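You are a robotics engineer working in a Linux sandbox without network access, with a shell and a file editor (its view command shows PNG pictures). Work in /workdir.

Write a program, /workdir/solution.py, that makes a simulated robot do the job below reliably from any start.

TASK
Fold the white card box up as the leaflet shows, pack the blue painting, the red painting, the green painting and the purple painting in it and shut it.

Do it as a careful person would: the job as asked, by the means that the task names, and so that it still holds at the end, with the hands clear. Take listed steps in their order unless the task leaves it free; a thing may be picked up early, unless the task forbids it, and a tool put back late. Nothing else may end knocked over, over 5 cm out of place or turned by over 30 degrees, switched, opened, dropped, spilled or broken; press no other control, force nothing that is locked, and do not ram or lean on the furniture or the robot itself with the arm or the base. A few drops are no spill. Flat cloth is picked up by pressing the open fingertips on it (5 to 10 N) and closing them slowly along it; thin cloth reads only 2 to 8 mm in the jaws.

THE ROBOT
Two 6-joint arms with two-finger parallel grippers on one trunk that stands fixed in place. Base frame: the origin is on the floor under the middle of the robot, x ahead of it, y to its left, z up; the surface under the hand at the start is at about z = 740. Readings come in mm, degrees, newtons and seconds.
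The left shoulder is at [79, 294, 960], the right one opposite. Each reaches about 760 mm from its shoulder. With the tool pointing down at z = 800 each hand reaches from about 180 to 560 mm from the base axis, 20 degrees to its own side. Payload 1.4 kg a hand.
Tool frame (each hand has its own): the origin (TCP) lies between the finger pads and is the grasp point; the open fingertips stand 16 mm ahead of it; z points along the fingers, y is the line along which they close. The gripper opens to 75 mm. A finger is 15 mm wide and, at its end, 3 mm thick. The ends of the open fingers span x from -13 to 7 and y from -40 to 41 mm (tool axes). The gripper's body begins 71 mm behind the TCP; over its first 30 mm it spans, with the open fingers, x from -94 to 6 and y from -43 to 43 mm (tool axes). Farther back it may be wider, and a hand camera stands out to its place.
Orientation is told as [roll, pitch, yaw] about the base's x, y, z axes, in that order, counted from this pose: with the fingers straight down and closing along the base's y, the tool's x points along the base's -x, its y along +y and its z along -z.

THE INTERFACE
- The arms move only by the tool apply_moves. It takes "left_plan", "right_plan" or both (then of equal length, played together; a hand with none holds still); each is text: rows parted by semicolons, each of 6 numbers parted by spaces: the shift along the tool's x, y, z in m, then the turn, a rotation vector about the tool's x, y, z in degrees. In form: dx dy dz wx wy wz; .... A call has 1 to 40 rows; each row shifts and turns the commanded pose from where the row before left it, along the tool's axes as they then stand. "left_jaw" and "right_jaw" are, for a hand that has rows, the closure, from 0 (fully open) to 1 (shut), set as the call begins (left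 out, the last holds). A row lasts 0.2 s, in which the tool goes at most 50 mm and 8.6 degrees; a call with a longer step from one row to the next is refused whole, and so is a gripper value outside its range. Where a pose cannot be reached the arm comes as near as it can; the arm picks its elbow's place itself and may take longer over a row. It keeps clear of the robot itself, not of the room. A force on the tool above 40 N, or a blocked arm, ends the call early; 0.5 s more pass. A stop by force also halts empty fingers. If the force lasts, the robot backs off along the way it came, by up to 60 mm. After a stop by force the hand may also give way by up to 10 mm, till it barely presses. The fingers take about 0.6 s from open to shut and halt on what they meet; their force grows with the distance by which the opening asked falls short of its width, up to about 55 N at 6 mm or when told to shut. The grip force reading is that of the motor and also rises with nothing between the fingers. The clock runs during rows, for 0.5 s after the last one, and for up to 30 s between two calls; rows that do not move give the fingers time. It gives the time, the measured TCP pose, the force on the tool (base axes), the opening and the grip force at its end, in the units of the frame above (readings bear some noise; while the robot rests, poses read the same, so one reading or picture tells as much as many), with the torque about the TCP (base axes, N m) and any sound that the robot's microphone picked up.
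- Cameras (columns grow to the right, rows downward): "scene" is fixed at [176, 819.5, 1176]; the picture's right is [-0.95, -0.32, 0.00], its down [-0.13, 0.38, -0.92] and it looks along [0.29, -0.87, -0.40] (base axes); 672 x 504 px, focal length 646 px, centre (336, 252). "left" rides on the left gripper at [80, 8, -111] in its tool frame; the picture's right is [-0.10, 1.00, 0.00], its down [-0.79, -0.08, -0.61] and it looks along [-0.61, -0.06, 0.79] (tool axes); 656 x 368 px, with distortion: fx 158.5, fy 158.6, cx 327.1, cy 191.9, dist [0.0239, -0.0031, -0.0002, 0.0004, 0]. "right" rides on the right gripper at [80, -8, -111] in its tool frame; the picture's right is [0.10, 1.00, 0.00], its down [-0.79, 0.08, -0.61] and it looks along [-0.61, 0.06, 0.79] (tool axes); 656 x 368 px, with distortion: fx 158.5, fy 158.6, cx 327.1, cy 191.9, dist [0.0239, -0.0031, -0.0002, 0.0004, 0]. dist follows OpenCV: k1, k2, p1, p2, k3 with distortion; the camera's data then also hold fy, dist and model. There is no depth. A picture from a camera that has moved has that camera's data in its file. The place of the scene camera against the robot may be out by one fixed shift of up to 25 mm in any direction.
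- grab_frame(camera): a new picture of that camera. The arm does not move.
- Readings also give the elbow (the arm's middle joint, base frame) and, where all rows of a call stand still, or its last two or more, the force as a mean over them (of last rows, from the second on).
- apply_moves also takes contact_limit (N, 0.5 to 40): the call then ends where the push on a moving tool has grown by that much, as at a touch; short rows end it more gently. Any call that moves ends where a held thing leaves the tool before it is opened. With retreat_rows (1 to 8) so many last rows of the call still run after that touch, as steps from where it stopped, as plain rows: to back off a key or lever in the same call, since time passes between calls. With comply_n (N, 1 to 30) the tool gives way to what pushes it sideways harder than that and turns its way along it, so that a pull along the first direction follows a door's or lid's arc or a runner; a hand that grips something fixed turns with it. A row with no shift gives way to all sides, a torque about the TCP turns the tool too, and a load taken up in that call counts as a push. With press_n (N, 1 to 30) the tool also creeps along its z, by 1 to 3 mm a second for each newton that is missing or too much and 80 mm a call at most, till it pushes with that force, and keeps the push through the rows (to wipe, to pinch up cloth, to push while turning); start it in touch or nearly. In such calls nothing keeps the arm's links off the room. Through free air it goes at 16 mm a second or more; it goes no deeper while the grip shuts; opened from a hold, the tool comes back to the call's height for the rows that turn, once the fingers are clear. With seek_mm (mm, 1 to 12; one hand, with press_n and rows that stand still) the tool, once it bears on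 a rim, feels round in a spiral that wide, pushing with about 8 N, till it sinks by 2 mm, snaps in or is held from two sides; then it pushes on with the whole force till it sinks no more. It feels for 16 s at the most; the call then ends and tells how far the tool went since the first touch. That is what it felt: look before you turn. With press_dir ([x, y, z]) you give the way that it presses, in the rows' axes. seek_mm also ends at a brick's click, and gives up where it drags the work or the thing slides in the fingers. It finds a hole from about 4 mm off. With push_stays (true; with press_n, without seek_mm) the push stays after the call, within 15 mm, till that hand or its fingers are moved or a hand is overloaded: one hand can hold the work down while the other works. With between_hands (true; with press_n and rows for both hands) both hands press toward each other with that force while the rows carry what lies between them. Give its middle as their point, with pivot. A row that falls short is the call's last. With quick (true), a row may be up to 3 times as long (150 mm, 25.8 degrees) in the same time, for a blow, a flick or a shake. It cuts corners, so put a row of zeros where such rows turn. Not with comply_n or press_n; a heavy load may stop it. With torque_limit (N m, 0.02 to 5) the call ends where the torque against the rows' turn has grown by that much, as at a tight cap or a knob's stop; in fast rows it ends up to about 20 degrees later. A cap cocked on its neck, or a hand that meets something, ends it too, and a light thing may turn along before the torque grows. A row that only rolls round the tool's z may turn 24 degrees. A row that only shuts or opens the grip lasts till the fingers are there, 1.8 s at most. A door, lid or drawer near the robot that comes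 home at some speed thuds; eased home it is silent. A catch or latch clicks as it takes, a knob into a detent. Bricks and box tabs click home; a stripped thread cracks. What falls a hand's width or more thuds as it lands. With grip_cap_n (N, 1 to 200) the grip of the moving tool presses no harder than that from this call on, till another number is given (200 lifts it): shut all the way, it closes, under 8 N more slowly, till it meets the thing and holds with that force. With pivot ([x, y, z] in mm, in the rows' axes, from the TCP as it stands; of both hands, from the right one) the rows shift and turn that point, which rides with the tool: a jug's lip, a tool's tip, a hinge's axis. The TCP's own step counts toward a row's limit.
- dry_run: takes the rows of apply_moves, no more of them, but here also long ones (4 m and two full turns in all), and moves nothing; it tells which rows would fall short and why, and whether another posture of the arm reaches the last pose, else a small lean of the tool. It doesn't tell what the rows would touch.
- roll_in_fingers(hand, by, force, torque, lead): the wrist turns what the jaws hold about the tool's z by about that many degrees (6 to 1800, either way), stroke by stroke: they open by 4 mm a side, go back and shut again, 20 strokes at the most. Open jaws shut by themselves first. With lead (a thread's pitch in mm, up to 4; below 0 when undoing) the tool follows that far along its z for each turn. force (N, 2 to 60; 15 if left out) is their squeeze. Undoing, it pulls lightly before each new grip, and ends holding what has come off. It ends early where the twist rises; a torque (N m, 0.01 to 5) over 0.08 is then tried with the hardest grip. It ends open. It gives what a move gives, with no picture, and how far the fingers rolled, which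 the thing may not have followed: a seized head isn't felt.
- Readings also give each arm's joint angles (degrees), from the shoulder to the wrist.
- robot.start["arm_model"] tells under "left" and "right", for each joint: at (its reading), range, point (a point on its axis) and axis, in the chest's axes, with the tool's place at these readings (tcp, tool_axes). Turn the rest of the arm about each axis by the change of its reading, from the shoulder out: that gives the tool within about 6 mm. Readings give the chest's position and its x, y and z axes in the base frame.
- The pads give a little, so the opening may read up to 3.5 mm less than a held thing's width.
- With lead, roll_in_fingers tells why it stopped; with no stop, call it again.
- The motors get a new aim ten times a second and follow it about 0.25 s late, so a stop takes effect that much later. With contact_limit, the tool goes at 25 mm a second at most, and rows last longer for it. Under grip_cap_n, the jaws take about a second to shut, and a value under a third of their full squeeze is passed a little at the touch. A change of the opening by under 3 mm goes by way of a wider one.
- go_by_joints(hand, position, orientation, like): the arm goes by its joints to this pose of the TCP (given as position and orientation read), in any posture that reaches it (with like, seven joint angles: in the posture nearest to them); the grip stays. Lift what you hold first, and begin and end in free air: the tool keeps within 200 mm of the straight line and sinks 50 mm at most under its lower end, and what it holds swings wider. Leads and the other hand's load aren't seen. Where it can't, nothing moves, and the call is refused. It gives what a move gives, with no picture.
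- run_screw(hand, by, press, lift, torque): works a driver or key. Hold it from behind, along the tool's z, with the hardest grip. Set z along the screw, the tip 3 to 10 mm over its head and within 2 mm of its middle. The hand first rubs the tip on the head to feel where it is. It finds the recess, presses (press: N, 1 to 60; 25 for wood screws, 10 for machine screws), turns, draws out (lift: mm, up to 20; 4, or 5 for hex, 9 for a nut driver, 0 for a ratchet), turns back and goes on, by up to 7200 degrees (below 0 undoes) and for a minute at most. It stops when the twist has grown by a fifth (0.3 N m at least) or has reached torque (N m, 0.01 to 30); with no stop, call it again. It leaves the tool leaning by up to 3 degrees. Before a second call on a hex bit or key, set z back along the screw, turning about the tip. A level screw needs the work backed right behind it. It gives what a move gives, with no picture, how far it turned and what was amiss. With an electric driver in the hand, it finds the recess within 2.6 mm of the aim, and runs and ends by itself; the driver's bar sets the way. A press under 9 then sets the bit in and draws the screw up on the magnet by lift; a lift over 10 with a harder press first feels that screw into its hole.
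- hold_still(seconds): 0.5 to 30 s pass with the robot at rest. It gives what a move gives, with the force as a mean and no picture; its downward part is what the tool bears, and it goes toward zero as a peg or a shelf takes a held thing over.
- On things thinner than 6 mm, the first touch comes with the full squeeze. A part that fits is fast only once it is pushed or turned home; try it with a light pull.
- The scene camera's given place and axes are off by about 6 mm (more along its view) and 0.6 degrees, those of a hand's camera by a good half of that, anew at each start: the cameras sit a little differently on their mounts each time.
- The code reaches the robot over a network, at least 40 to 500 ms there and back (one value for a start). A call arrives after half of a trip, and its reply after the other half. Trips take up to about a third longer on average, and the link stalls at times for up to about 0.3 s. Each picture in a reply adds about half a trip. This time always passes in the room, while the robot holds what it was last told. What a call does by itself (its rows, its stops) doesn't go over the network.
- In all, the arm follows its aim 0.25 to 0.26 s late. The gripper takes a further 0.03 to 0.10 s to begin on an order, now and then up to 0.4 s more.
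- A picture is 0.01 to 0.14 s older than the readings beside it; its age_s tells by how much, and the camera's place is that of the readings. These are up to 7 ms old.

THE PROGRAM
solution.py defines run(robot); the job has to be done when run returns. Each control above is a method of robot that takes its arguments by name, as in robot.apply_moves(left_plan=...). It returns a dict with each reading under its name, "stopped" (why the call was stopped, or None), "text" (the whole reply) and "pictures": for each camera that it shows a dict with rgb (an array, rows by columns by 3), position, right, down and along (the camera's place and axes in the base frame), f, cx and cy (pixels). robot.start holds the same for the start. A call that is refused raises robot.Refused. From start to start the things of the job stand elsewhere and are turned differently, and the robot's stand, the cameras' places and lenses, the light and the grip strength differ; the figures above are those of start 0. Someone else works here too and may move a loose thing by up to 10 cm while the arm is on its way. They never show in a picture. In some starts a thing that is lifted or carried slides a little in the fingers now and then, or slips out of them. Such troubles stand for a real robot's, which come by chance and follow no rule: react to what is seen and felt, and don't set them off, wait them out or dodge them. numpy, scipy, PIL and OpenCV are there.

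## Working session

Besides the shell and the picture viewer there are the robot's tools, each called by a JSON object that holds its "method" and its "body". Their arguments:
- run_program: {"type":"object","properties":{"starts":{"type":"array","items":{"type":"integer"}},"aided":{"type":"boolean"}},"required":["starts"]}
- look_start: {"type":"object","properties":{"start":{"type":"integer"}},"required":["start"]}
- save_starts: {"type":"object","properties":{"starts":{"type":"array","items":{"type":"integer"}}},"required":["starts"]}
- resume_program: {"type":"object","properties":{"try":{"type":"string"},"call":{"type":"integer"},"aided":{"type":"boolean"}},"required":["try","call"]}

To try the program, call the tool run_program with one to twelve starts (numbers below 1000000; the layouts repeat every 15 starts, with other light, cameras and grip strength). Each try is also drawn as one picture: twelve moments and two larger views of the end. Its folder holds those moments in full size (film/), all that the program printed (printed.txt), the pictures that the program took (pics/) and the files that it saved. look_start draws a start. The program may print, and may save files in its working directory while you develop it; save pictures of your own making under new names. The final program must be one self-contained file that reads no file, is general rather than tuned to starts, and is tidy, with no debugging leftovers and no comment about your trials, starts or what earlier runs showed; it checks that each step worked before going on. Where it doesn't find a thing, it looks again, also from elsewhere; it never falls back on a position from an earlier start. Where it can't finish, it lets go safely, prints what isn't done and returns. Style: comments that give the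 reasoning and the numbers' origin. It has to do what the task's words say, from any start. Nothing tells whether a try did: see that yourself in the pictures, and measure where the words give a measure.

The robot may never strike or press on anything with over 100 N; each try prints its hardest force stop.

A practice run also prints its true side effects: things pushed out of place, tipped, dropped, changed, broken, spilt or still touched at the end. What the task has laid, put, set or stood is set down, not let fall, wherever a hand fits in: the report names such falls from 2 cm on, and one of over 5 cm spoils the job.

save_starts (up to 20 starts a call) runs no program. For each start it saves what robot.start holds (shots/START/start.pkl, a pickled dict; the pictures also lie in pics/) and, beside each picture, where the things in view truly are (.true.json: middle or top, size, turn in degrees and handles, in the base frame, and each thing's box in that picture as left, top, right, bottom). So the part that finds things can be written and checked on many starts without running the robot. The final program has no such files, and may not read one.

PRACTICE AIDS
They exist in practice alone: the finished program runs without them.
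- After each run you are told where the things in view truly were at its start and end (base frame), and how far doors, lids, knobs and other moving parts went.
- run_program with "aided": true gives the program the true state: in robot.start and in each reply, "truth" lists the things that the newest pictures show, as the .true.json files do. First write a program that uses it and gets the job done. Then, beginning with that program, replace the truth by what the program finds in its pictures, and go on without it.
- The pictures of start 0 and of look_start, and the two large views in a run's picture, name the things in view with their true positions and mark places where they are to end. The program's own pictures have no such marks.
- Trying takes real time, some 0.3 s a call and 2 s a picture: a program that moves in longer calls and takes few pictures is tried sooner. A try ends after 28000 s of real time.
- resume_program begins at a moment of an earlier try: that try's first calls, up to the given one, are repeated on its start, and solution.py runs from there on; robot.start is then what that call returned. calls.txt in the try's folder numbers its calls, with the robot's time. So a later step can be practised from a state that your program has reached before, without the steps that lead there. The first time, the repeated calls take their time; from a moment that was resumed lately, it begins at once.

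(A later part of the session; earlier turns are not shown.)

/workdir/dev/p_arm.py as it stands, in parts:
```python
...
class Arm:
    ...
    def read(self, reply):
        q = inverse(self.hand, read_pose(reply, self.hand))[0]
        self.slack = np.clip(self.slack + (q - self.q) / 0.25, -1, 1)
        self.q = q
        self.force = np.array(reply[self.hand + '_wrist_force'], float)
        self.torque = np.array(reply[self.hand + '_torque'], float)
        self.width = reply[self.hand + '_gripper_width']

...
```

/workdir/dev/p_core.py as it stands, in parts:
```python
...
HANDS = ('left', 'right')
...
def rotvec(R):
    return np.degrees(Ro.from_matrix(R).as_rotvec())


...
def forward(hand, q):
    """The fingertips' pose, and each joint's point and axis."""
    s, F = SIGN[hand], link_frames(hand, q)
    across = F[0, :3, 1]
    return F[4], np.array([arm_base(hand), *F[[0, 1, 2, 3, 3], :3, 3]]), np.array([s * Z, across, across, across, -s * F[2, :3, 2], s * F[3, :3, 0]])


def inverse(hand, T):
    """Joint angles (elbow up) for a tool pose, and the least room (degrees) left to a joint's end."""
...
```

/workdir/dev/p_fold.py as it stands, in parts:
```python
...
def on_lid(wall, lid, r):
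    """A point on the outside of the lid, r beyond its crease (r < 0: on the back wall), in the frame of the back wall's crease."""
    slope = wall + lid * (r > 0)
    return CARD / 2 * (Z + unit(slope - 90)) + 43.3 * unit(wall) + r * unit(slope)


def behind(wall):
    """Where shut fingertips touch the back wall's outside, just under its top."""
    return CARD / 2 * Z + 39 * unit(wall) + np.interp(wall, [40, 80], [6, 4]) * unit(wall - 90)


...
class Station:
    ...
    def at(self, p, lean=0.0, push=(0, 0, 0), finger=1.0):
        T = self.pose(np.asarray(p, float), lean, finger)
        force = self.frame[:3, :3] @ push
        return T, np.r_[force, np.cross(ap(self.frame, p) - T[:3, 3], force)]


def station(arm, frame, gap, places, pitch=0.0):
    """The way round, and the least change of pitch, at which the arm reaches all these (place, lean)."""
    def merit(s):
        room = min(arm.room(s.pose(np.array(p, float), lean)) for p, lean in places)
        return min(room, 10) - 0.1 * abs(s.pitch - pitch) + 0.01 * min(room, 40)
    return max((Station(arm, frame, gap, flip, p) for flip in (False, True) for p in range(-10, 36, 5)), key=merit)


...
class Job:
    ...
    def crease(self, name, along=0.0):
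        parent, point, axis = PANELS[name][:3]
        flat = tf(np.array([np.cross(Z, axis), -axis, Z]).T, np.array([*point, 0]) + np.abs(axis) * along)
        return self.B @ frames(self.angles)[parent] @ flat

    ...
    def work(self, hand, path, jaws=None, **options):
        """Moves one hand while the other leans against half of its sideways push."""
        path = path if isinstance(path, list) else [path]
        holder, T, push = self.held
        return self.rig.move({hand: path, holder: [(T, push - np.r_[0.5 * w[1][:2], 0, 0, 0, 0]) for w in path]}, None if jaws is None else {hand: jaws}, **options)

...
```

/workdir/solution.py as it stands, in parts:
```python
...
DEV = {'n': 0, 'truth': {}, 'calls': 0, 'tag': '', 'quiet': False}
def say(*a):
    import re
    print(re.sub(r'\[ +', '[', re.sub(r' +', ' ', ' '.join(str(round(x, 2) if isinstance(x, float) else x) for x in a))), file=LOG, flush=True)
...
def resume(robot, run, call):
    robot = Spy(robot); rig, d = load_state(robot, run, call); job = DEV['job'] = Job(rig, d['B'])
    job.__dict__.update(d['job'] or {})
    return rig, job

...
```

```bash
cd /workdir/dev; cat p_dev.py mock.py opt.py lib.py mk.sh lg.sh e27.py e26.py
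```

```text
import pickle, os
np.set_printoptions(precision=1, suppress=True, linewidth=250)
LOG = open('log.txt', 'w')
DEV = {'n': 0, 'truth': {}, 'calls': 0, 'tag': '', 'quiet': False}
def say(*a):
    import re
    print(re.sub(r'\[ +', '[', re.sub(r' +', ' ', ' '.join(str(round(x, 2) if isinstance(x, float) else x) for x in a))), file=LOG, flush=True)
class Spy:
    def __init__(s, robot):
        s.r = robot; s.start = robot.start; s.Refused = robot.Refused; s.keep(robot.start)
    def keep(s, r):
        for t in r.get('truth', []) or []: DEV['truth'][t['name'].replace('white card box ', '')] = t
        DEV['fresh'] = [t['name'].replace('white card box ', '') for t in r.get('truth', []) or []]
        if 'left_position' in r: DEV['last'] = {k: v for k, v in r.items() if k not in ('pictures', 'truth')}
    def __getattr__(s, k):
        def f(**kw):
            r = getattr(s.r, k)(**kw); DEV['calls'] += 1; s.keep(r)
            if k == 'grab_frame': DEV['pic'] = r['pictures'][kw['camera']]
            return r
        return f
TRUE_NAME = {'front wall': 'front', 'wall top': 'top', 'inner wall': 'inner', 'back wall': 'back', 'lid': 'lid', 'lid flap': 'flap'}
for _s, _t in (('left', 'L'), ('right', 'R')):
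    TRUE_NAME.update({_s + ' side': 'side' + _t, _s + ' front ear': 'ear' + _t, _s + ' back ear': 'heel' + _t, _s + ' lid wing': 'wing' + _t})
def true_angles():
    return {TRUE_NAME[k]: t['now'] for k, t in DEV['truth'].items() if 'now' in t and k in TRUE_NAME}
def true_box():
    b = DEV['truth']['white card box']; return tf(rot(Z, b['yaw']), [*b['centre'][:2], TABLE])
def moved(k, v):
    seen = DEV.setdefault('shown', {})
    if abs(seen.get(k, 0) - v) < 0.9: return False
    seen[k] = v; return True
def changed(text):
    b = DEV['truth']['white card box']; v = np.r_[b['centre'], b['yaw'], b['tilt']]
    if np.abs(v - DEV.get('boxv', 0)).max() < 1.9: return ''
    DEV['boxv'] = v; return text
def truth_line():
    if 'white card box' not in DEV['truth']: return ''
    b = DEV['truth']['white card box']; fresh = [TRUE_NAME.get(k) for k in DEV['fresh']]
    return ' '.join('%s%s=%.1f' % (k, '' if k in fresh else '?', v) for k, v in true_angles().items() if moved(k, v)) + changed(' box(%.0f %.0f %.0f y%.0f t%.0f)' % (*b['centre'], b['yaw'], b['tilt']))
def note(rig, plans, reply):
    save_state(rig, DEV['calls'])
    extra = [l for l in reply['text'].split('\n') if not l.startswith(('stops so far', 'time_s', 'left_', 'right_', 'left joints', 'right joints', 'chest'))]
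    if not DEV['quiet']:
        Bi = inv(DEV['job'].B if 'job' in DEV and DEV['job'].B is not None else DEV.get('B', np.eye(4)))
        R = Bi[:3, :3]; r0 = lambda v: np.round(v).astype(int); line = truth_line()
        if line.strip() or not DEV.get('brief'):
            say('#%d' % DEV['calls'], DEV['tag'], *['%s%s e%s F%s w%.0f' % (h[0], r0(ap(Bi, rig[h].pose[:3, 3])), r0(R @ (rig[h].pose[:3, 3] - rig[h].goal[:3, 3])), r0(R @ rig[h].force), rig[h].width) for h in plans if not (DEV.get('job') and DEV['job'].held and DEV['job'].held[0] == h and len(plans) > 1)], line)
    if extra: say('   TEXT #%d' % DEV['calls'], str(extra)[:200])
def check(hand, q, room):
    if room < 0 and DEV.get('warned') != DEV['calls']:
        DEV['warned'] = DEV['calls']; say('   REACH', hand, q, room)
def shot(rig, camera, view):
    job = DEV.get('job'); save_state(rig, DEV['calls'])
    pickle.dump(dict(pic=DEV['pic'], cam=camera, pose=view.pose, tag=DEV['tag'], truth=dict(DEV['truth']), ang=true_angles(), fresh=[TRUE_NAME.get(k) for k in DEV['fresh']],
                     B=job.B if job else DEV.get('B'), est=dict(job.angles) if job else None, tips={h: rig[h].pose for h in HANDS}, widths={h: rig[h].width for h in HANDS}), open('snap_%03d.pkl' % DEV['calls'], 'wb'))
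    line = truth_line()
    if not DEV['quiet'] and (line.strip() or not DEV.get('brief')): say('#%d look' % DEV['calls'], camera, line)
def save_state(rig, name):
    os.makedirs('st', exist_ok=True); job = DEV.get('job')
    pickle.dump(dict(arms={h: rig[h].__dict__ for h in HANDS}, truth=DEV['truth'], calls=DEV['calls'], B=DEV.get('B'), job={k: v for k, v in job.__dict__.items() if k not in ('rig', 'robot')} if job else None), open('st/%s.pkl' % name, 'wb'))
def load_state(robot, run, call):
    import glob
    d = pickle.load(open(glob.glob('/workdir/runs/%03d_*/st/%d.pkl' % (run, call))[0], 'rb')); rig = Rig.__new__(Rig); rig.robot = robot; rig.heard = ''; rig.arms = {}
    for h in HANDS:
        rig.arms[h] = Arm.__new__(Arm); rig.arms[h].__dict__.update(d['arms'][h]); rig.arms[h].push = np.r_[rig.arms[h].push, 0, 0, 0][:6]
    DEV['truth'] = {**d['truth'], **DEV['truth']}; DEV['calls'] = d['calls']
    return rig, d
def clearance(rig, qs):
    cmd = {h: q + rig[h].effort(q, p) / STIFFNESS for h, (q, p) in qs.items()}; qs = {h: v[0] for h, v in qs.items()}
    cam = min(ap(forward(h, qs[h])[0], [(105, 0, -108), (-94, 43, -71), (-94, -43, -71)])[:, 2].min() for h in HANDS) - TABLE
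    return min(apart(qs), apart(cmd)), cam, min(trunk_room(h, Q[h]) for h in HANDS for Q in (qs, cmd)), min((np.minimum(Q[h] - LIMITS[:, 0], LIMITS[:, 1] - Q[h])).min() for h in HANDS for Q in (qs, cmd)), min(Q[h][2] - 28.8 for h in HANDS for Q in (qs, cmd))
_play = Rig.play
def play(self, plans, jaws=None, **o):
    n = max(len(p) for p in plans.values())
    g = np.min([clearance(self, {h: plans[h][min(i, len(plans[h]) - 1)] if h in plans else (self[h].aim, self[h].push) for h in HANDS}) for i in list(range(0, n, 2)) + [n - 1]], 0)
    M = DEV.setdefault('min', {}); M[DEV['tag']] = np.minimum(g, M.get(DEV['tag'], 999))
    if g[0] < 12 or g[1] < 12 or g[2] < 10: say('   CLOSE hands %.0f body-table %.0f trunk %.0f' % tuple(g[:3]), DEV['tag'])
    return _play(self, plans, jaws, **o)
Rig.play = play
def true_painting(job, colour):
    t = DEV['truth'][colour + ' painting']
    return job.true0 @ tf(rot(Z, t['yaw']), [*t['centre'][:2], t['foot_top_z'][0]])
def pose(x, y, yaw, z=0):
    return tf(rot(Z, yaw), [x, y, TABLE + z])
def upd(job, **fake):
    B, old = job.B, job.angles; truth_update(job)
    if DEV.get('mock'): job.B, job.angles = B, {**old, **fake}
def look(job):
    job.rig.look('scene')
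def truth_update(job):
    look(job); job.angles = {k: v for k, v in true_angles().items()}
    if 'true0' not in job.__dict__: job.true0 = job.B @ inv(true_box())
    job.B = job.true0 @ true_box()
def resume(robot, run, call):
    robot = Spy(robot); rig, d = load_state(robot, run, call); job = DEV['job'] = Job(rig, d['B'])
    job.__dict__.update(d['job'] or {})
    return rig, job
# offline: runs solution.py against a robot that lands exactly on its aim; prints warnings only
import os,sys,pickle,gc,numpy as np
os.makedirs('/tmp/mock',exist_ok=True); os.chdir('/tmp/mock')
G={'__name__':'sol'}; exec(compile(open('/workdir/solution.py').read(),'solution.py','exec'),G)
class M:
    Refused=RuntimeError
    start=pickle.load(open('/workdir/shots/%s/start.pkl'%(sys.argv[1] if len(sys.argv)>1 else 13),'rb'))
    w={'left':75,'right':75}
    def rep(s):
        rig=G['DEV']['job'].rig; r={'time_s':0,'text':'','stopped':None,'pictures':s.start['pictures']}
        for h in G['HANDS']:
            T=G['forward'](h,rig[h].aim)[0]
            r[h+'_position']=T[:3,3]-G['TIP']*T[:3,2]; r[h+'_orientation']=G['Ro'].from_matrix(T[:3,:3]@G['DOWN']).as_euler('xyz',degrees=True)
            r[h+'_wrist_force']=-rig[h].push[:3]; r[h+'_torque']=[0,0,0]; r[h+'_gripper_width']=s.w[h]; r[h+'_finger_force']=0
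        return r
    def apply_moves(s,**k):
        for h in s.w:
            if h+'_jaw' in k: s.w[h]=75*(1-k[h+'_jaw'])
        return s.rep()
    def grab_frame(s,camera): return s.rep()
    def hold_still(s,seconds): return s.rep()
    def go_by_joints(s,**k): return s.rep()
G['DEV']['mock']=True
try: G['run'](M())
finally:
    L=open('log.txt').read().split('\n'); print(len(L),'lines'); last=''
    for k,v in G['DEV'].get('min',{}).items(): print('%-14s hands %3.0f table %3.0f trunk %3.0f joints %3.0f reach %3.0f'%(k,*v))
# opt.py "step expr" xs ys yaws [angles-dict]: best box poses for a step (ideal arms)
import os,sys,pickle,numpy as np,itertools,multiprocessing as mp
os.environ['OMP_NUM_THREADS']='1'
os.makedirs('/tmp/mock',exist_ok=True); os.chdir('/tmp/mock')
G={'__name__':'sol'}; exec(compile(open('/workdir/solution.py').read(),'solution.py','exec'),G)
class M:
    start=pickle.load(open('/workdir/shots/13/start.pkl','rb'))
def fast(self,plans,jaws=None,**o):
    for h,p in plans.items():
        a=self[h]; a.aim,a.push=p[-1]; a.q=a.aim.copy(); a.told=G['forward'](h,a.q)[0]
        if jaws and h in jaws: a.width=jaws[h]
G['_play']=fast; G['look']=lambda job:None; G['say']=lambda *a:(FO.append(a[1]) if a[0]=='force' else None)
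FO=[]
G['Rig'].settle=lambda *a,**k:None
def travel(self,goals,jaws=None,over=None):
    G['Rig'].play(self,{h:[(self[h].joints(T)[0],np.zeros(6))] for h,T in goals.items()},jaws)
    if min(self[h].joints(T)[1] for h,T in goals.items())<-4: raise G['Trouble']
G['Rig'].travel=travel
_mv=G['Rig'].move
G['Rig'].move=lambda self,paths,jaws=None,mm=10,deg=5,rest=0,**o:_mv(self,paths,jaws,mm=60,deg=30)
def one(p):
    FO.clear(); G['DEV']['min']={}; rig=G['Rig'](M); job=G['Job'](rig,G['pose'](*p)); job.angles=eval(sys.argv[5]) if len(sys.argv)>5 else dict(sideR=80,sideL=80)
    try: exec(sys.argv[1],G,{'job':job,'rig':rig})
    except G['Trouble']: return (-999,p,None)
    m=np.min(list(G['DEV']['min'].values()),0); return (min(m[0],m[1]-5,m[2]-5,3*m[3],2*m[4],3*(min(FO+[99])-14)),p,m.round(),np.round(FO))
with mp.Pool(2) as P: R=P.map(one,list(itertools.product(*[range(*eval(a)) for a in sys.argv[2:5]])))
for r in sorted(R,key=lambda r:-r[0])[:5]: print(round(r[0]),*r[1:])
import sys,pickle,glob,json; sys.path.insert(0,'/workdir/dev')
for _p in ['p_core.py','p_see.py','p_arm.py','p_cal.py']: exec(open('/workdir/dev/'+_p).read())
np.set_printoptions(precision=2,suppress=True,linewidth=200)
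def overlay(view,C,angles,sc=2):
    im=cv2.resize(view.rgb,None,fx=sc,fy=sc,interpolation=cv2.INTER_CUBIC)
    uv,n,_=visible_edges(view,C,angles)
    for u in uv: cv2.circle(im,(int((u[0]+.5)*sc),int((u[1]+.5)*sc)),1,(255,0,0),-1)
    return im[...,::-1].copy()
#!/bin/bash
cd /workdir/dev; cat p_core.py p_see.py p_arm.py p_cal.py p_fold.py p_lid.py p_dev.py "$@" > ../solution.py; python3 -m py_compile ../solution.py
#!/bin/bash
# lg.sh [from-call] [to-call] : tail of the newest log
f=$(ls -d /workdir/runs/* | tail -1); [ -n "$RUN" ] && f=$(ls -d /workdir/runs/$RUN* | tail -1)
awk -v a=${1:-0} -v b=${2:-99999} '/^#/{n=substr($1,2)+0} n>=a&&n<=b' $f/log.txt | grep -v '^survey' | sed 's/\[0 0 0\] F/ F/' | cut -c1-${W:-190}; tail -5 $f/printed.txt

def run(robot):
    rig,job=resume(robot,48,418); upd(job); DEV['brief']=False
    DEV['tag']='back'; job.raise_back(); upd(job)

def run(robot):
    rig,job=resume(robot,43,345); DEV['brief']=True
    DEV['tag']='foldR'; job.fold('wingR',35.2,5.5,174,[(-48,189)],189); job.let_go(); upd(job,wingR=88)
    DEV['tag']='foldL'; job.fold('wingL',35.2,5.5,174,[(48,189)],189); job.let_go(); upd(job,wingL=88)
    DEV['tag']='carry'; job.carry(pose(430,-180,18)); upd(job)
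    DEV['brief']=False
    DEV['tag']='heave'; job.heave('flap',[(x,263) for x in (-30,0,30)],'right','sideL',20,45); upd(job,flap=18)
    DEV['tag']='flap'; job.fold('flap',35.7,7,102,[(x,185) for x in (-55,-30,30,55)],45); job.let_go(); upd(job,flap=52)
```

```bash
cd /workdir; dev/lg.sh 418 | cut -c1-200; ls runs/050_start13 runs/050_start13/film; cat runs/050_start13/calls.txt | tail -15 | cut -c1-400; ls runs/050_start13/*.png pics
```

```text
#419 look scene earL?=89.5 top=89.0 inner?=90.1 front?=89.3 sideL=89.0 earR?=89.5 sideR=89.0 heelL=68.7 heelR=84.7 wingL=96.4 wingR=96.1 flap=47.1 box(420 -185 742 y17 t0)
hold [0. 0. 3.] 19.49
#420 back l[-1 285 55] e[-1 1 -1] F[0 0 1] w0 r[-1 -1 63] e[-1 -1 -2] F[-2 1 0] w0 
force 20.0
#421 back r[-1 -1 6] e[-1 -1 -1] F[0 -1 1] w0 
#422 back r[-1 -1 4] e[-1 -1 0] F[0 -1 23] w0 
#423 look scene 
#424 back l[0 284 7] e F[0 0 0] w0 
#425 back l[3 249 8] e[3 -1 1] F[1 2 1] w0 flap=49.3
#426 back l[1 124 31] e[1 2 -1] F[0 4 0] w0 back=10.1 lid=57.8
#427 back l[2 127 0] e[2 2 -2] F[-1 3 3] w0 back=6.7 lid=50.1
#428 back l[5 110 1] e[5 -4 -1] F[1 4 1] w0 back=8.0 lid=56.7
#429 back l[4 111 0] e[4 3 -1] F[2 9 0] w0 
#430 back l[3 115 -4] e[5 8 -12] F[1 1 -1] w0 lid=49.9 box(418 -192 743 y15 t2)
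 TEXT #430 ['stopped in row 3 (left hand): the arm was blocked (hand on something outside); the commanded pose is now the measured one']
  File "solution.py", line 1229, in play
    return _play(self, plans, jaws, **o)
  File "solution.py", line 585, in play
    raise Stopped(reply['stopped'] or 'a place is out of reach')
<run_path>.Stopped: stopped in row 3 (left hand): the arm was blocked (hand on something outside); the commanded pose is now the measured one
runs/050_start13:
calls.txt
film
film.png
log.txt
pics
printed.txt
snap_419.pkl
snap_423.pkl
solution.py
st

runs/050_start13/film:
00_862s.png
01_862s.png
02_863s.png
03_863s.png
04_863s.png
05_863s.png
06_863s.png
07_872s.png
08_872s.png
09_872s.png
10_890s.png
11_890s.png
416 861.0 s apply_moves
417 862.4 s apply_moves
418 862.5 s grab_frame
419 862.7 s grab_frame
420 866.8 s apply_moves
421 868.8 s apply_moves
422 871.5 s apply_moves
423 871.6 s grab_frame
424 873.6 s apply_moves
425 875.9 s apply_moves
426 883.2 s apply_moves
427 885.2 s apply_moves
428 886.8 s apply_moves
429 888.0 s apply_moves
430 889.8 s apply_moves
runs/050_start13/film.png

pics:
```

View /workdir/start0/pics/000_scene.png

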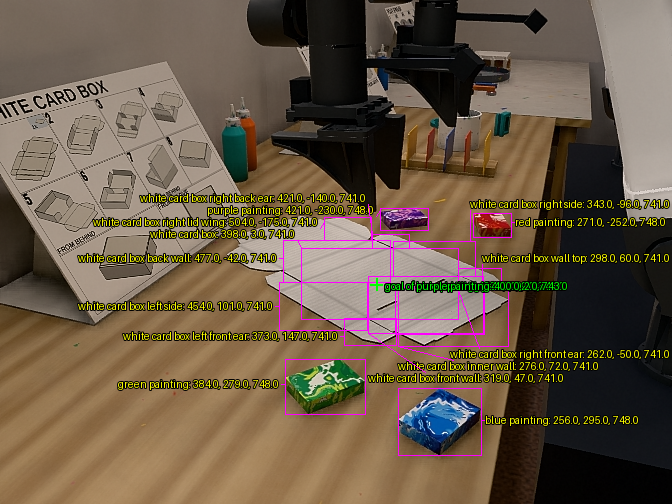

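View /workdir/runs/050_start13/film/11_890s.png

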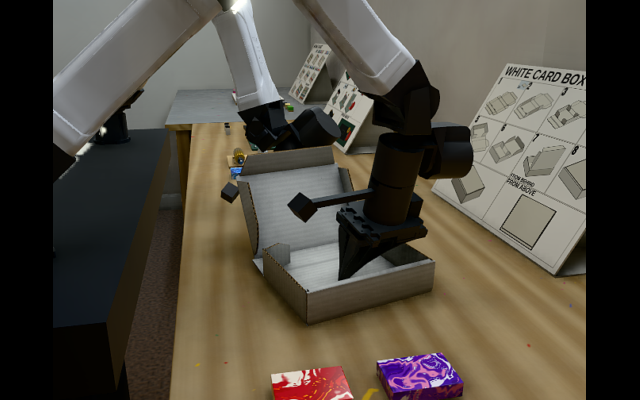

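```bash
cd /workdir; grep -h "TEXT" runs/0*/log.txt | sed 's/#[0-9]*//; s/row [0-9]*/row N/' | cut -c1-200 | sort | uniq -c | sort -rn | head -40; grep -l blocked runs/0*/log.txt
```

```text
     14    TEXT  ['stops so far: 2, the hardest at 40 N']
      7    TEXT  ['stops so far: 1, the hardest at 40 N']
      5  TEXT  ["right hand out of reach, approached as far as the arm can: row N (row 1: the arm would meet the robot's body; short by 9.0 mm and 0.0 degrees)"]
      4  TEXT  ['stopped in row N (right hand): the held thing left the tool; the commanded pose is now the measured one']
      4  TEXT  ["left hand out of reach, approached as far as the arm can: row N (row 1: the arm would meet the robot's body; short by 11.0 mm and 1.0 degrees)"]
      3    TEXT  ['stops so far: 3, the hardest at 46 N']
      2  TEXT  ['stopped in row N (left hand): the arm was blocked (hand on something outside); the commanded pose is now the measured one']
      1  TEXT  ['stopped in row N (right hand): the force on the tool passed its limit at 40 N (the readings are from after the stop); the commanded pose is now the measured one']
      1  TEXT  ['stopped in row N (right hand): the arm was blocked (hand on something outside); the commanded pose is now the measured one']
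      1  TEXT  ['stopped in row N (left hand): the force on the tool passed its limit at 40 N (the readings are from after the stop); the commanded pose is now the measured one']
      1  TEXT  ['right hand out of reach, approached as far as the arm can: row N (row 3: joint 6 at its end (1 is at the shoulder); short by 14.0 mm and 7.0 degrees)']
      1  TEXT  ['right hand out of reach, approached as far as the arm can: row N (row 20: the arm would meet the other arm; short by 35.0 mm and 6.0 degrees)']
      1  TEXT  ['left hand out of reach, approached as far as the arm can: row N (row 4: the arm would meet the other arm; short by 13.0 mm and 2.0 degrees)']
      1  TEXT  ['left hand out of reach, approached as far as the arm can: row N (row 18: the arm would meet the other arm; short by 26.0 mm and 4.0 degrees)', 'right hand out of reach, approached as far as t
      1  TEXT  ['heard: click, click']
      1  TEXT  ["right hand out of reach, approached as far as the arm can: row N (row 5: the arm would meet the robot's body; short by 8.0 mm and 0.0 degrees)"]
      1  TEXT  ["right hand out of reach, approached as far as the arm can: row N (row 5: the arm would meet the robot's body; short by 7.0 mm and 0.0 degrees)"]
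      1  TEXT  ["right hand out of reach, approached as far as the arm can: row N (row 1: the arm would meet the robot's body; short by 9.0 mm and 0.0 degrees)", 'stopped in row 2 (left hand): the arm was blo
      1  TEXT  ["right hand out of reach, approached as far as the arm can: row N (row 1: the arm would meet the robot's body; short by 11.0 mm and 1.0 degrees)"]
      1  TEXT  ["right hand out of reach, approached as far as the arm can: row N (row 1: the arm would meet the robot's body; short by 10.0 mm and 1.0 degrees)"]
      1  TEXT  ["left hand out of reach, approached as far as the arm can: row N (row 2: the arm would meet the robot's body; short by 8.0 mm and 0.0 degrees)"]
      1  TEXT  ["left hand out of reach, approached as far as the arm can: row N (row 1: the arm would meet the robot's body; short by 9.0 mm and 2.0 degrees)"]
      1  TEXT  ["left hand out of reach, approached as far as the arm can: row N (row 1: the arm would meet the robot's body; short by 9.0 mm and 1.0 degrees)"]
      1  TEXT  ["left hand out of reach, approached as far as the arm can: row N (row 1: the arm would meet the robot's body; short by 10.0 mm and 1.0 degrees)"]
      1    TEXT ['left hand out of reach, approached as far as the arm can: row N (row 3: joint 6 at its end (1 is at the shoulder); short by 2.0 mm and 3.0 degrees)']
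      1    TEXT ["left hand out of reach, approached as far as the arm can: row N (row 17: the arm can't take that pose from this posture; short by 20.0 mm and 2.0 degrees)"]
      1    TEXT  ['stops so far: 3, the hardest at 46 N', 'stopped in row N (left hand): the force on the tool passed its limit at 46 N (the readings are from after the stop); the commanded pose is now the me
      1    TEXT  ['stops so far: 2, the hardest at 40 N', 'stopped in row N (right hand): the force on the tool passed its limit at 40 N (the readings are from after the stop); the commanded pose is now the m
      1    TEXT  ['stops so far: 1, the hardest at 40 N', 'stopped in row N (right hand): the force on the tool passed its limit at 40 N (the readings are from after the stop); the commanded pose is now the m
      1    TEXT  ['right hand out of reach, approached as far as the arm can: row N (row 1: joint 4 at its end (1 is at the shoulder); short by 46.0 mm and 8.0 degrees)', 'stops so far: 2, the hardest at 40 N
      1    TEXT  ['right hand out of reach, approached as far as the arm can: row N (row 1: joint 4 at its end (1 is at the shoulder); short by 23.0 mm and 4.0 degrees)', 'stops so far: 2, the hardest at 40 N
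      1    TEXT  ['right hand out of reach, approached as far as the arm can: row N (row 1: joint 4 at its end (1 is at the shoulder); short by 17.0 mm and 5.0 degrees)', 'stops so far: 2, the hardest at 40 N
      1    TEXT  ['right hand out of reach, approached as far as the arm can: row N (row 1: joint 4 at its end (1 is at the shoulder); short by 17.0 mm and 4.0 degrees)', 'stops so far: 2, the hardest at 40 N
runs/022_start13/log.txt
runs/024_start13/log.txt
runs/042_start13/log.txt
runs/050_start13/log.txt
```

```bash
cd /workdir; cat > /tmp/lag.py <<'E'
exec(open('/workdir/dev/lib.py').read())
import os
rows=[]
for d in sorted(glob.glob('/workdir/runs/0[3-5]*')):
    for f in glob.glob(d+'/st/*.pkl'):
        try: s=pickle.load(open(f,'rb'))
        except Exception as e: continue
        for h in HANDS:
            a=s['arms'][h]
            if 'force' not in a: continue
            lag=inverse(h,a['told'])[0]-a['q']
            T=forward(h,a['q'])[0]
            rows.append((d[-11:-8],os.path.basename(f)[:-4],h[0],lag,np.linalg.norm(a['told'][:3,3]-T[:3,3]),np.linalg.norm(rotvec(a['told'][:3,:3].T@T[:3,:3])),a['force']))
L=np.array([r[3] for r in rows])
for j in range(6):
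    print('joint',j+1)
    for i in np.argsort(-np.abs(L[:,j]))[:4]: print('  ',*rows[i])
E
python3 /tmp/lag.py; for r in 022 024 042; do grep -B3 blocked runs/${r}_*/log.txt | cut -c1-200; done
```

```text
joint 1
   045 416 l [-29.58 -19.44  21.77   9.65  15.1  -86.66] 299.170202575801 58.89774082012722 [ 2.2 -1.2  0.1]
   045 416 r [ 27.62 -18.77   9.58  -6.63  56.96  35.68] 53.414457433815656 58.04796556415673 [ 0.1 -0.2 -0.7]
   048 425 l [  8.49   9.96 -11.03  -9.73   4.39   7.46] 83.08179151805261 6.760660741350741 [-0.3  0.6 -0.7]
   049 428 l [ 3.    3.49 -2.91  1.47  4.19  2.3 ] 28.510789982382363 3.70687533279493 [ 0.2  1.5 -0.1]
joint 2
   045 416 l [-29.58 -19.44  21.77   9.65  15.1  -86.66] 299.170202575801 58.89774082012722 [ 2.2 -1.2  0.1]
   045 416 r [ 27.62 -18.77   9.58  -6.63  56.96  35.68] 53.414457433815656 58.04796556415673 [ 0.1 -0.2 -0.7]
   042 324 l [-0.01 11.29  4.49 18.07 -2.33  3.42] 211.98847038914684 34.653462266179254 [-1.9  2.   1.8]
   042 308 r [-0.15 10.61  2.86  4.81  4.67 -1.12] 131.9361838109023 18.962214809448433 [-1.   0.4 26.7]
joint 3
   045 416 l [-29.58 -19.44  21.77   9.65  15.1  -86.66] 299.170202575801 58.89774082012722 [ 2.2 -1.2  0.1]
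   048 425 l [  8.49   9.96 -11.03  -9.73   4.39   7.46] 83.08179151805261 6.760660741350741 [-0.3  0.6 -0.7]
   045 416 r [ 27.62 -18.77   9.58  -6.63  56.96  35.68] 53.414457433815656 58.04796556415673 [ 0.1 -0.2 -0.7]
   047 433 l [  2.93  -0.22  -4.56 -13.82  -3.33   3.16] 100.65897942078392 18.261801134728643 [-6.  16.6  2.5]
joint 4
   042 324 l [-0.01 11.29  4.49 18.07 -2.33  3.42] 211.98847038914684 34.653462266179254 [-1.9  2.   1.8]
   047 433 l [  2.93  -0.22  -4.56 -13.82  -3.33   3.16] 100.65897942078392 18.261801134728643 [-6.  16.6  2.5]
   047 432 l [  2.75  -2.67  -4.11 -11.7   -2.06   3.05] 104.65023778936047 17.650076182452107 [-3.6 14.1 -1.9]
   030 248 r [-0.54  7.4   3.61 10.8  -1.44  1.4 ] 126.4342883599877 22.220891692777176 [-1.9 -0.3 25.9]
joint 5
   045 416 r [ 27.62 -18.77   9.58  -6.63  56.96  35.68] 53.414457433815656 58.04796556415673 [ 0.1 -0.2 -0.7]
   034 274 l [-1.06  9.56  3.79 -4.1  24.99 -1.52] 146.758558674725 26.30580084117662 [0.  0.4 0.5]
   040 294 l [-0.6   8.48  3.75 -7.63 23.28 -0.95] 132.0343730938335 23.588129463017175 [ 0.3 -0.1 -0.4]
   032 294 l [-0.6   9.21  3.14 -6.84 22.92 -0.92] 133.4875238628511 23.421190224187434 [0. 0. 0.]
joint 6
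   045 416 l [-29.58 -19.44  21.77   9.65  15.1  -86.66] 299.170202575801 58.89774082012722 [ 2.2 -1.2  0.1]
   045 416 r [ 27.62 -18.77   9.58  -6.63  56.96  35.68] 53.414457433815656 58.04796556415673 [ 0.1 -0.2 -0.7]
   048 425 l [  8.49   9.96 -11.03  -9.73   4.39   7.46] 83.08179151805261 6.760660741350741 [-0.3  0.6 -0.7]
   042 324 l [-0.01 11.29  4.49 18.07 -2.33  3.42] 211.98847038914684 34.653462266179254 [-1.9  2.   1.8]
 TEXT #164 ["right hand out of reach, approached as far as the arm can: row 1 (row 1: the arm would meet the robot's body; short by 9.0 mm and 0.0 degrees)"]
 TEXT #165 ["right hand out of reach, approached as far as the arm can: row 1 (row 1: the arm would meet the robot's body; short by 9.0 mm and 0.0 degrees)"]
 TEXT #166 ["right hand out of reach, approached as far as the arm can: row 1 (row 1: the arm would meet the robot's body; short by 9.0 mm and 0.0 degrees)"]
 TEXT #167 ["right hand out of reach, approached as far as the arm can: row 1 (row 1: the arm would meet the robot's body; short by 9.0 mm and 0.0 degrees)", 'stopped in row 2 (left hand): the arm was
#181 earL1 l[-185 -165 22] e[-101 -126 -5] F[0 -1 0] w22 sideR=58.5
 TEXT #181 ["left hand out of reach, approached as far as the arm can: row 1 (row 1: the arm would meet the robot's body; short by 10.0 mm and 1.0 degrees)"]
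 TEXT #182 ["left hand out of reach, approached as far as the arm can: row 1 (row 1: the arm would meet the robot's body; short by 11.0 mm and 1.0 degrees)"]
 TEXT #183 ['stopped in row 8 (right hand): the arm was blocked (hand on something outside); the commanded pose is now the measured one']
#322 crackL r[113 190 54] e[2 -5 -2] F[0 2 0] w46 l[-114 189 64] e[0 -1 -2] F[-1 0 2] w0 
#323 crackL l[-113 187 8] e[-1 -1 0] F[0 1 1] w0 
#324 crackL l[-108 197 16] e[3 8 10] F[-2 -2 2] w0 wingL=-0.2
 TEXT #324 ['stopped in row 10 (left hand): the arm was blocked (hand on something outside); the commanded pose is now the measured one']
```

```bash
cd /workdir; cat > /tmp/lag2.py <<'E'
exec(open('/workdir/dev/lib.py').read())
import os
def show(run,c,h):
    s=pickle.load(open(glob.glob('/workdir/runs/%03d_*/st/%d.pkl'%(run,c))[0],'rb')); a=s['arms'][h]
    print(run,c,'q',a['q'],'told',inverse(h,a['told'])[0],'lag',inverse(h,a['told'])[0]-a['q'],'F',a['force'],a['torque'])
for c in (427,428,429,430): show(50,c,'left')
for c in (323,324): show(42,c,'left')
rows=[]
for d in sorted(glob.glob('/workdir/runs/0[2-5]*')):
    for f in glob.glob(d+'/st/*.pkl'):
        try: s=pickle.load(open(f,'rb'))
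        except Exception as e: continue
        for h in HANDS:
            a=s['arms'][h]
            if 'force' not in a or np.linalg.norm(a['force'])<4: continue
            lag=inverse(h,a['told'])[0]-a['q']
            T=forward(h,a['q'])[0]
            rows.append((d[-11:-8],os.path.basename(f)[:-4],h[0],lag,round(np.linalg.norm(a['told'][:3,3]-T[:3,3])),round(np.linalg.norm(rotvec(a['told'][:3,:3].T@T[:3,:3]))),a['force']))
L=np.array([r[3] for r in rows])
for j in range(6):
    print('joint',j+1)
    seen=set()
    for i in np.argsort(-np.abs(L[:,j])):
        if rows[i][0] in seen: continue
        seen.add(rows[i][0]); print('  ',*rows[i])
        if len(seen)>3: break
E
python3 /tmp/lag2.py
```

```text
50 427 q [ 34.51  47.8  118.15 -31.93  61.36  67.16] told [ 34.96  48.58 117.29 -32.08  61.99  66.86] lag [ 0.45  0.78 -0.86 -0.15  0.64 -0.3 ] F [-1.7  3.1  3.5] [-0.04  0.04  0.13]
50 428 q [ 35.96  49.24 115.01 -32.01  62.98  68.45] told [ 36.47  49.59 114.19 -32.43  63.01  68.45] lag [ 0.51  0.34 -0.82 -0.42  0.02  0.  ] F [-0.3  3.6  0.6] [-0.13  0.01  0.07]
50 429 q [ 36.02  48.98 115.   -32.01  63.08  68.6 ] told [ 37.36  47.69 111.9  -36.07  61.4   69.81] lag [ 1.34 -1.28 -3.1  -4.05 -1.69  1.21] F [-1.2  9.4  0.4] [-0.03  0.02  0.03]
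50 430 q [ 35.79  48.89 114.85 -30.59  63.14  68.44] told [ 36.91  44.97 111.32 -38.53  58.99  70.65] lag [ 1.12 -3.91 -3.52 -7.94 -4.15  2.21] F [ 0.5  1.1 -0.8] [-0.07  0.03  0.  ]
42 323 q [ 28.73  54.59  79.    16.64  81.42 -75.2 ] told [ 28.71  55.74  78.31  16.84  81.28 -75.1 ] lag [-0.01  1.14 -0.69  0.2  -0.14  0.1 ] F [ 0.9 -0.3  1.2] [0.03 0.   0.  ]
42 324 q [ 28.73  54.67  80.27  14.96  81.51 -75.36] told [ 28.72  65.95  84.75  33.03  79.18 -71.95] lag [-0.01 11.29  4.49 18.07 -2.33  3.42] F [-1.9  2.   1.8] [-0.01 -0.04  0.02]
joint 1
   020 42 l [  4.7   -1.17  -0.97  -3.34 -15.3    4.07] 91 16 [ 2.9 15.1 -0.7]
   025 178 r [-4.22 -0.53 -1.2  -4.59  8.08  1.15] 68 12 [-9.6  3.1  1.7]
   023 166 l [  3.9   -1.73  -0.11  -3.65 -10.36   3.08] 70 12 [ 3.3 11.7 -0.4]
   022 41 l [  3.6   -1.46  -1.11  -2.35 -12.12   2.86] 73 13 [ 1.6 10.8 -2. ]
joint 2
   021 206 r [  0.2   17.77 -38.18  21.34   0.77  -3.6 ] 42 3 [-0.4 -3.8 -1.3]
   042 308 r [-0.15 10.61  2.86  4.81  4.67 -1.12] 132 19 [-1.   0.4 26.7]
   044 378 r [-0.13 10.51  2.58  2.91  6.17 -1.09] 122 17 [-1.4 -0.6 26. ]
   043 367 r [ 0.07  9.26  2.44  8.19  6.26 -1.97] 130 21 [-1.  -0.7 23.4]
joint 3
   021 206 r [  0.2   17.77 -38.18  21.34   0.77  -3.6 ] 42 3 [-0.4 -3.8 -1.3]
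   023 276 l [-0.21  6.33  5.49 -4.71  3.65 -1.52] 79 8 [ 1.  -1.3 23.6]
   047 433 l [  2.93  -0.22  -4.56 -13.82  -3.33   3.16] 101 18 [-6.  16.6  2.5]
   030 173 l [-0.21  7.25  4.49  4.94  4.57 -0.62] 119 17 [ 0.6 -1.7 18.3]
joint 4
   021 206 r [  0.2   17.77 -38.18  21.34   0.77  -3.6 ] 42 3 [-0.4 -3.8 -1.3]
   047 433 l [  2.93  -0.22  -4.56 -13.82  -3.33   3.16] 101 18 [-6.  16.6  2.5]
   020 69 r [  2.99  -0.82  -3.   -13.65 -10.87   3.7 ] 100 20 [ -5.  -15.    3.4]
   023 262 r [  2.38  -1.56  -0.92 -11.81  -8.9    3.04] 79 16 [ -4.8 -12.9   1.6]
joint 5
   031 273 l [-1.    8.65  3.73 -3.29 22.1  -1.4 ] 133 24 [ 1.9 -4.  30.3]
   034 273 l [-0.99  8.61  3.57 -3.35 21.64 -1.29] 131 23 [-0.8 -4.5 29.9]
   035 266 l [-0.19  8.51  3.36 -4.69 21.26 -0.91] 125 22 [ 0.8 -0.2 30.2]
   033 296 l [-0.71  8.4   3.69 -4.88 20.73 -0.92] 125 22 [ 0.5 -2.2 30.3]
joint 6
   020 71 r [  3.12  -2.45  -3.71 -12.7  -12.68   4.48] 114 22 [ -4.  -15.7  -3.1]
   021 166 r [ -0.81  13.88 -29.02  16.1   -0.23  -3.79] 28 3 [-1.  -4.2 -2.1]
   023 78 l [  3.74   1.01  -0.84  -5.84 -10.12   3.41] 70 12 [ 0.2 13.4  2.5]
   022 57 r [ 2.43 -1.24 -2.69 -9.49 -8.81  3.37] 80 16 [ -4.3 -10.7   0.7]
```

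```bash
cd /workdir; cat > /tmp/cam.py <<'E'
import numpy as np
u=lambda a:np.array([np.cos(np.radians(a)),np.sin(np.radians(a))])
W=np.array([(6.2,0),(7.2,7),(9.9,11.5),(22.9,23.4),(44.7,35.2),(108.3,35.2),(122.1,0)])
def hit(b,l):
    C=np.array([69,1.5])+43.3*u(b); P=C+W[:,:1]*u(b+l)+W[:,1:]*u(b+l+90)
    for H in [(67.2,42.7),(64.2,42.7)]+[(y,z) for y in(67.2,64.2) for z in (40,35,30,20)]:
        d=np.roll(P,-1,0)-P; n=np.c_[d[:,1],-d[:,0]]; n/=np.linalg.norm(n,axis=1)[:,None]
        s=((np.array(H)-P)*n).sum(1)
        s2=s if (( P.mean(0)-P)*n).sum(1)[0]<0 else -s
        if (s2<0).all():
            k=s2.argmax(); nn=n[k]*(1 if (( P.mean(0)-P)*n).sum(1)[0]<0 else -1)
            return np.array(H),-nn,C
cr=lambda a,b:a[0]*b[1]-a[1]*b[0]
for b in range(0,91,5):
    for l in np.arange(0,140,.25):
        h=hit(b,l)
        if h: break
    if not h: print(b,'free'); continue
    H,n,C=h; out=[]
    for mu in (0,.3,.5,.8):
      for r in (55,120):
        t=np.array([n[1],-n[0]]); 
        if t[0]<0 and abs(t[0])>abs(t[1]) or (abs(t[1])>=abs(t[0]) and n[0]<0 and t[1]<0): t=-t
        f=n+mu*t; Q=C+r*u(b+l); p=u(b+l+90); O=np.array([69,1.5])
        A=np.array([[cr(Q-C,p),cr(H-C,f)],[cr(Q-O,p),cr(H-O,f)]]); x=np.linalg.solve(A,[130*min(1,l/45),250 if b>45 or 1 else 0])
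        out.append('%5.1f'%x[0])
    print(b,l,'psi',b+l,'n %.0f'%np.degrees(np.arctan2(n[1],n[0])),H,*out)
E
python3 /tmp/cam.py
```

```text
0 102.5 psi 102.5 n 12 [67.2 42.7] 153.5  11.0  -7.8  -5.6  -2.5  -1.4   0.4   0.2
5 98.25 psi 103.25 n 13 [67.2 42.7] 124.8  14.1  -5.9  -3.4  -1.5  -0.8   0.9   0.4
10 94.5 psi 104.5 n 43 [67.2 42.7]   8.7   3.7  15.2   5.9  53.8  14.2 -10.6  -6.0
15 91.75 psi 106.75 n 45 [67.2 42.7]   8.0   3.6  14.2   6.1  57.8  20.0  -8.4  -4.1
20 88.75 psi 108.75 n 47 [67.2 42.7]   7.5   3.5  13.3   6.4  76.7  51.9  -6.2  -2.8
25 85.75 psi 110.75 n 49 [67.2 42.7]   7.0   3.4  12.9   7.0 218.5 -42.8  -4.4  -1.8
30 82.5 psi 112.5 n 51 [67.2 42.7]   6.5   3.4  12.8   8.4 -84.6 -11.1  -2.8  -1.1
35 79.25 psi 114.25 n 53 [67.2 42.7]   6.2   3.4  13.3  11.6 -24.5  -5.2  -1.5  -0.6
40 75.75 psi 115.75 n 54 [67.2 42.7]   5.9   3.4  15.2  32.2 -10.2  -2.6  -0.4  -0.2
45 72.25 psi 117.25 n 56 [67.2 42.7]   5.7   3.6  22.2 -17.0  -4.5  -1.3   0.3   0.1
50 69.25 psi 119.25 n 72 [67.2 42.7]   4.3   2.4   6.1   4.4  13.1 -92.0  -3.2  -1.0
55 66.75 psi 121.75 n 74 [67.2 42.7]   4.1   2.4   6.1   5.0  21.5  -8.0  -1.2  -0.4
60 64.25 psi 124.25 n 77 [67.2 42.7]   3.9   2.3   6.4   6.4 -62.1  -2.9   0.0   0.0
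65 62.0 psi 127.0 n 79 [67.2 42.7]   3.8   2.2   7.0  11.3  -5.9  -1.2   0.8   0.3
70 59.75 psi 129.75 n 82 [67.2 42.7]   3.7   2.2   9.4 -19.6  -1.0  -0.3   1.4   0.5
75 58.5 psi 133.5 n 86 [64.2 42.7]   3.7   2.2  12.6  -6.5  -0.3  -0.1   1.5   0.6
80 59.75 psi 139.75 n 109 [64.2 42.7]   3.0   1.5   3.5   2.0   4.7   3.6  -2.2  -0.6
85 70.25 psi 155.25 n 147 [64.2 42.7]   2.6   1.2   2.7   1.3   2.8   1.4   3.1   1.5
90 108.75 psi 198.75 n 168 [64.2 35. ]   3.1   1.4   3.2   1.4   3.3   1.5   3.5   1.5
```

```bash
cd /workdir/dev
cat > e28.py <<'E'

def lagline(arm):
    T=forward(arm.hand,arm.q)[0]
    say('   lag',round(np.linalg.norm(arm.told[:3,3]-T[:3,3])),inverse(arm.hand,arm.told)[0]-arm.q,'F',round(np.linalg.norm(arm.force),1))
def run(robot):
    rig,job=resume(robot,50,429); DEV['brief']=False
    frame=job.crease('back'); hand='left'
    s = station(rig[hand], frame, 0, [((215, 0, 6), 52), (on_lid(10, 40, 100), 52), ((40, 0, 3), 50), (behind(80), 40)])
    say(s.flip,s.pitch)
    for f in (1,2,3,4,5,6,7,8):
        job.work(hand,s.at([39,0,4],50,-7*X+f*Z),mm=3,rest=2); lagline(rig[hand])
E
./mk.sh e28.py
```

```text
(no output)
```

{"method": "resume_program", "body": {"try": "050_start13", "call": 429, "aided": true}}

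```text
start 13: the program crashed; ended at 895 s after 5 calls; force stops 0; side effects: art box is still touched; art box lid is still touched; picture: runs/051_start13/film.png
truly, at the start (base frame, mm): white card box middle [405.0, -11.0, 741.0], turned -105.0 degrees; blue painting middle [413.0, 195.0, 748.0], turned -118.0 degrees; white card box inside top [407.0, -11.0, 743.0], turned -105.0 degrees; red painting middle [397.0, -276.0, 748.0], turned 41.0 degrees; green painting middle [638.0, 208.0, 748.0], turned 61.0 degrees; purple painting middle [588.0, -276.0, 748.0], turned 140.0 degrees; white card box left front ear middle [345.0, 122.0, 741.0], turned to -0.0 degrees (shut 90.0, open 0.0); white card box wall top middle [294.0, 19.0, 741.0], turned to -0.0 degrees (shut 90.0, open 0.0); white card box inner wall middle [270.0, 25.0, 741.0], turned to 0.0 degrees (shut 90.0, open 0.0); white card box front wall middle [318.0, 12.0, 741.0], turned to -0.0 degrees (shut 90.0, open 0.0); white card box left side middle [435.0, 98.0, 741.0], turned to 0.0 degrees (shut 90.0, open 0.0); white card box right front ear middle [287.0, -96.0, 741.0], turned to -0.0 degrees (shut 90.0, open 0.0); white card box right side middle [376.0, -120.0, 741.0], turned to 0.0 degrees (shut 90.0, open 0.0); white card box left back ear middle [522.0, 75.0, 741.0], turned to 0.0 degrees (shut 90.0, open 0.0); white card box right back ear middle [463.0, -143.0, 741.0], turned to 0.0 degrees (shut 90.0, open 0.0); white card box back wall middle [493.0, -34.0, 741.0], turned to -0.0 degrees (shut 90.0, open 0.0)
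truly, at the end (base frame, mm): white card box middle [419.0, -192.0, 743.0], turned 15.0 degrees; blue painting middle [332.0, 406.0, 748.0], turned 179.0 degrees; white card box inside top [419.0, -190.0, 745.0], turned 15.0 degrees; red painting middle [327.0, -411.0, 748.0], turned -1.0 degrees; green painting middle [444.0, 405.0, 748.0], turned 179.0 degrees; purple painting middle [434.0, -412.0, 748.0], turned 179.0 degrees; white card box back wall middle [395.0, -105.0, 748.0], turned to 7.2 degrees (shut 90.0, open 0.0); white card box lid middle [380.0, -53.0, 807.0], turned to 50.7 degrees (shut 90.0, open 0.0); white card box inner wall middle [436.0, -253.0, 764.0], turned to 90.1 degrees (shut 90.0, open 0.0); white card box front wall middle [438.0, -259.0, 763.0], turned to 89.3 degrees (shut 90.0, open 0.0); white card box wall top middle [437.0, -257.0, 785.0], turned to 88.9 degrees (shut 90.0, open 0.0); white card box right back ear middle [466.0, -109.0, 767.0], turned to 84.6 degrees (shut 90.0, open 0.0); white card box left side middle [331.0, -217.0, 765.0], turned to 88.9 degrees (shut 90.0, open 0.0); white card box left front ear middle [374.0, -273.0, 764.0], turned to 89.5 degrees (shut 90.0, open 0.0); white card box right side middle [508.0, -168.0, 765.0], turned to 89.0 degrees (shut 90.0, open 0.0); white card box left back ear middle [333.0, -140.0, 767.0], turned to 69.5 degrees (shut 90.0, open 0.0)
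truly, parts that move: white card box left front ear turns from 90 (shut) to 0 (open) degrees: -0 at the start, -0 to 89.5 on the way, 89.5 at the end; white card box wall top turns from 90 (shut) to 0 (open) degrees: -0 at the start, -0 to 89 on the way, 88.9 at the end; white card box inner wall turns from 90 (shut) to 0 (open) degrees: 0 at the start, 0 to 90.1 on the way, 90.1 at the end; white card box front wall turns from 90 (shut) to 0 (open) degrees: -0 at the start, -0 to 89.3 on the way, 89.3 at the end; white card box left side turns from 90 (shut) to 0 (open) degrees: 0 at the start, 0 to 89 on the way, 88.9 at the end; white card box right front ear turns from 90 (shut) to 0 (open) degrees: -0 at the start, -0 to -0 on the way, -0 at the end; white card box right side turns from 90 (shut) to 0 (open) degrees: 0 at the start, 0 to 89 on the way, 89 at the end; white card box left back ear turns from 90 (shut) to 0 (open) degrees: 0 at the start, 0 to 69.5 on the way, 69.5 at the end
Traceback (most recent call last):
  File "solution.py", line 1259, in run
    job.work(hand,s.at([39,0,4],50,-7*X+f*Z),mm=3,rest=2); lagline(rig[hand])
    ~~~~~~~~^^^^^^^^^^^^^^^^^^^^^^^^^^^^^^^^^^^^^^^^^^^^^
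  File "solution.py", line 896, in work
    return self.rig.move({hand: path, holder: [(T, push - np.r_[0.5 * w[1][:2], 0, 0, 0, 0]) for w in path]}, None if jaws is None else {hand: jaws}, **options)
           ~~~~~~~~~~~~~^^^^^^^^^^^^^^^^^^^^^^^^^^^^^^^^^^^^^^^^^^^^^^^^^^^^^^^^^^^^^^^^^^^^^^^^^^^^^^^^^^^^^^^^^^^^^^^^^^^^^^^^^^^^^^^^^^^^^^^^^^^^^^^^^^^^^^^^
  File "solution.py", line 606, in move
    self.play({h: plan + plan[-1:] * rest for h, plan in plans.items()}, jaws, **options)
    ~~~~~~~~~^^^^^^^^^^^^^^^^^^^^^^^^^^^^^^^^^^^^^^^^^^^^^^^^^^^^^^^^^^^^^^^^^^^^^^^^^^^^
  File "solution.py", line 1229, in play
    return _play(self, plans, jaws, **o)
  File "solution.py", line 585, in play
    raise Stopped(reply['stopped'] or 'a place is out of reach')
<run_path>.Stopped: stopped in row 3 (left hand): the arm was blocked (hand on something outside); the commanded pose is now the measured one
```

```bash
cd /workdir; dev/lg.sh | cut -c1-170
```

```text
True 0
#430 l[4 111 1] e[4 3 -3] F[0 10 -1] w0 earL=89.5 top=88.9 inner=90.1 front=89.3 sideL=89.0 earR?=89.5 sideR=89.0 heelL=69.0 heelR=84.6 back=9.6 wingL?=96.4 lid=55.3 wing
 lag 62 [1.4 -1.9 -2.8 -5.7 -2.1 1.5] F 9.9
#431 l[5 110 1] e[5 2 -3] F[1 8 -2] w0 
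 lag 69 [1.4 -2.2 -2.9 -6.7 -2.5 1.6] F 8.5
#432 l[5 111 1] e[5 2 -2] F[0 10 -2] w0 back=10.6
 lag 77 [1.4 -2.5 -3. -7.8 -2.9 2. ] F 10.7
#433 l[5 111 1] e[5 2 -3] F[1 9 -5] w0 lid=54.1
 lag 85 [1.4 -2.9 -3.1 -8.8 -3.5 2.2] F 10.4
#434 l[3 115 -4] e[3 7 -8] F[1 0 -1] w0 back=7.2 lid=50.7 box(419 -192 743 y15 t1)
 TEXT #434 ['stopped in row 3 (left hand): the arm was blocked (hand on something outside); the commanded pose is now the measured one']
  File "solution.py", line 1229, in play
    return _play(self, plans, jaws, **o)
  File "solution.py", line 585, in play
    raise Stopped(reply['stopped'] or 'a place is out of reach')
<run_path>.Stopped: stopped in row 3 (left hand): the arm was blocked (hand on something outside); the commanded pose is now the measured one
```

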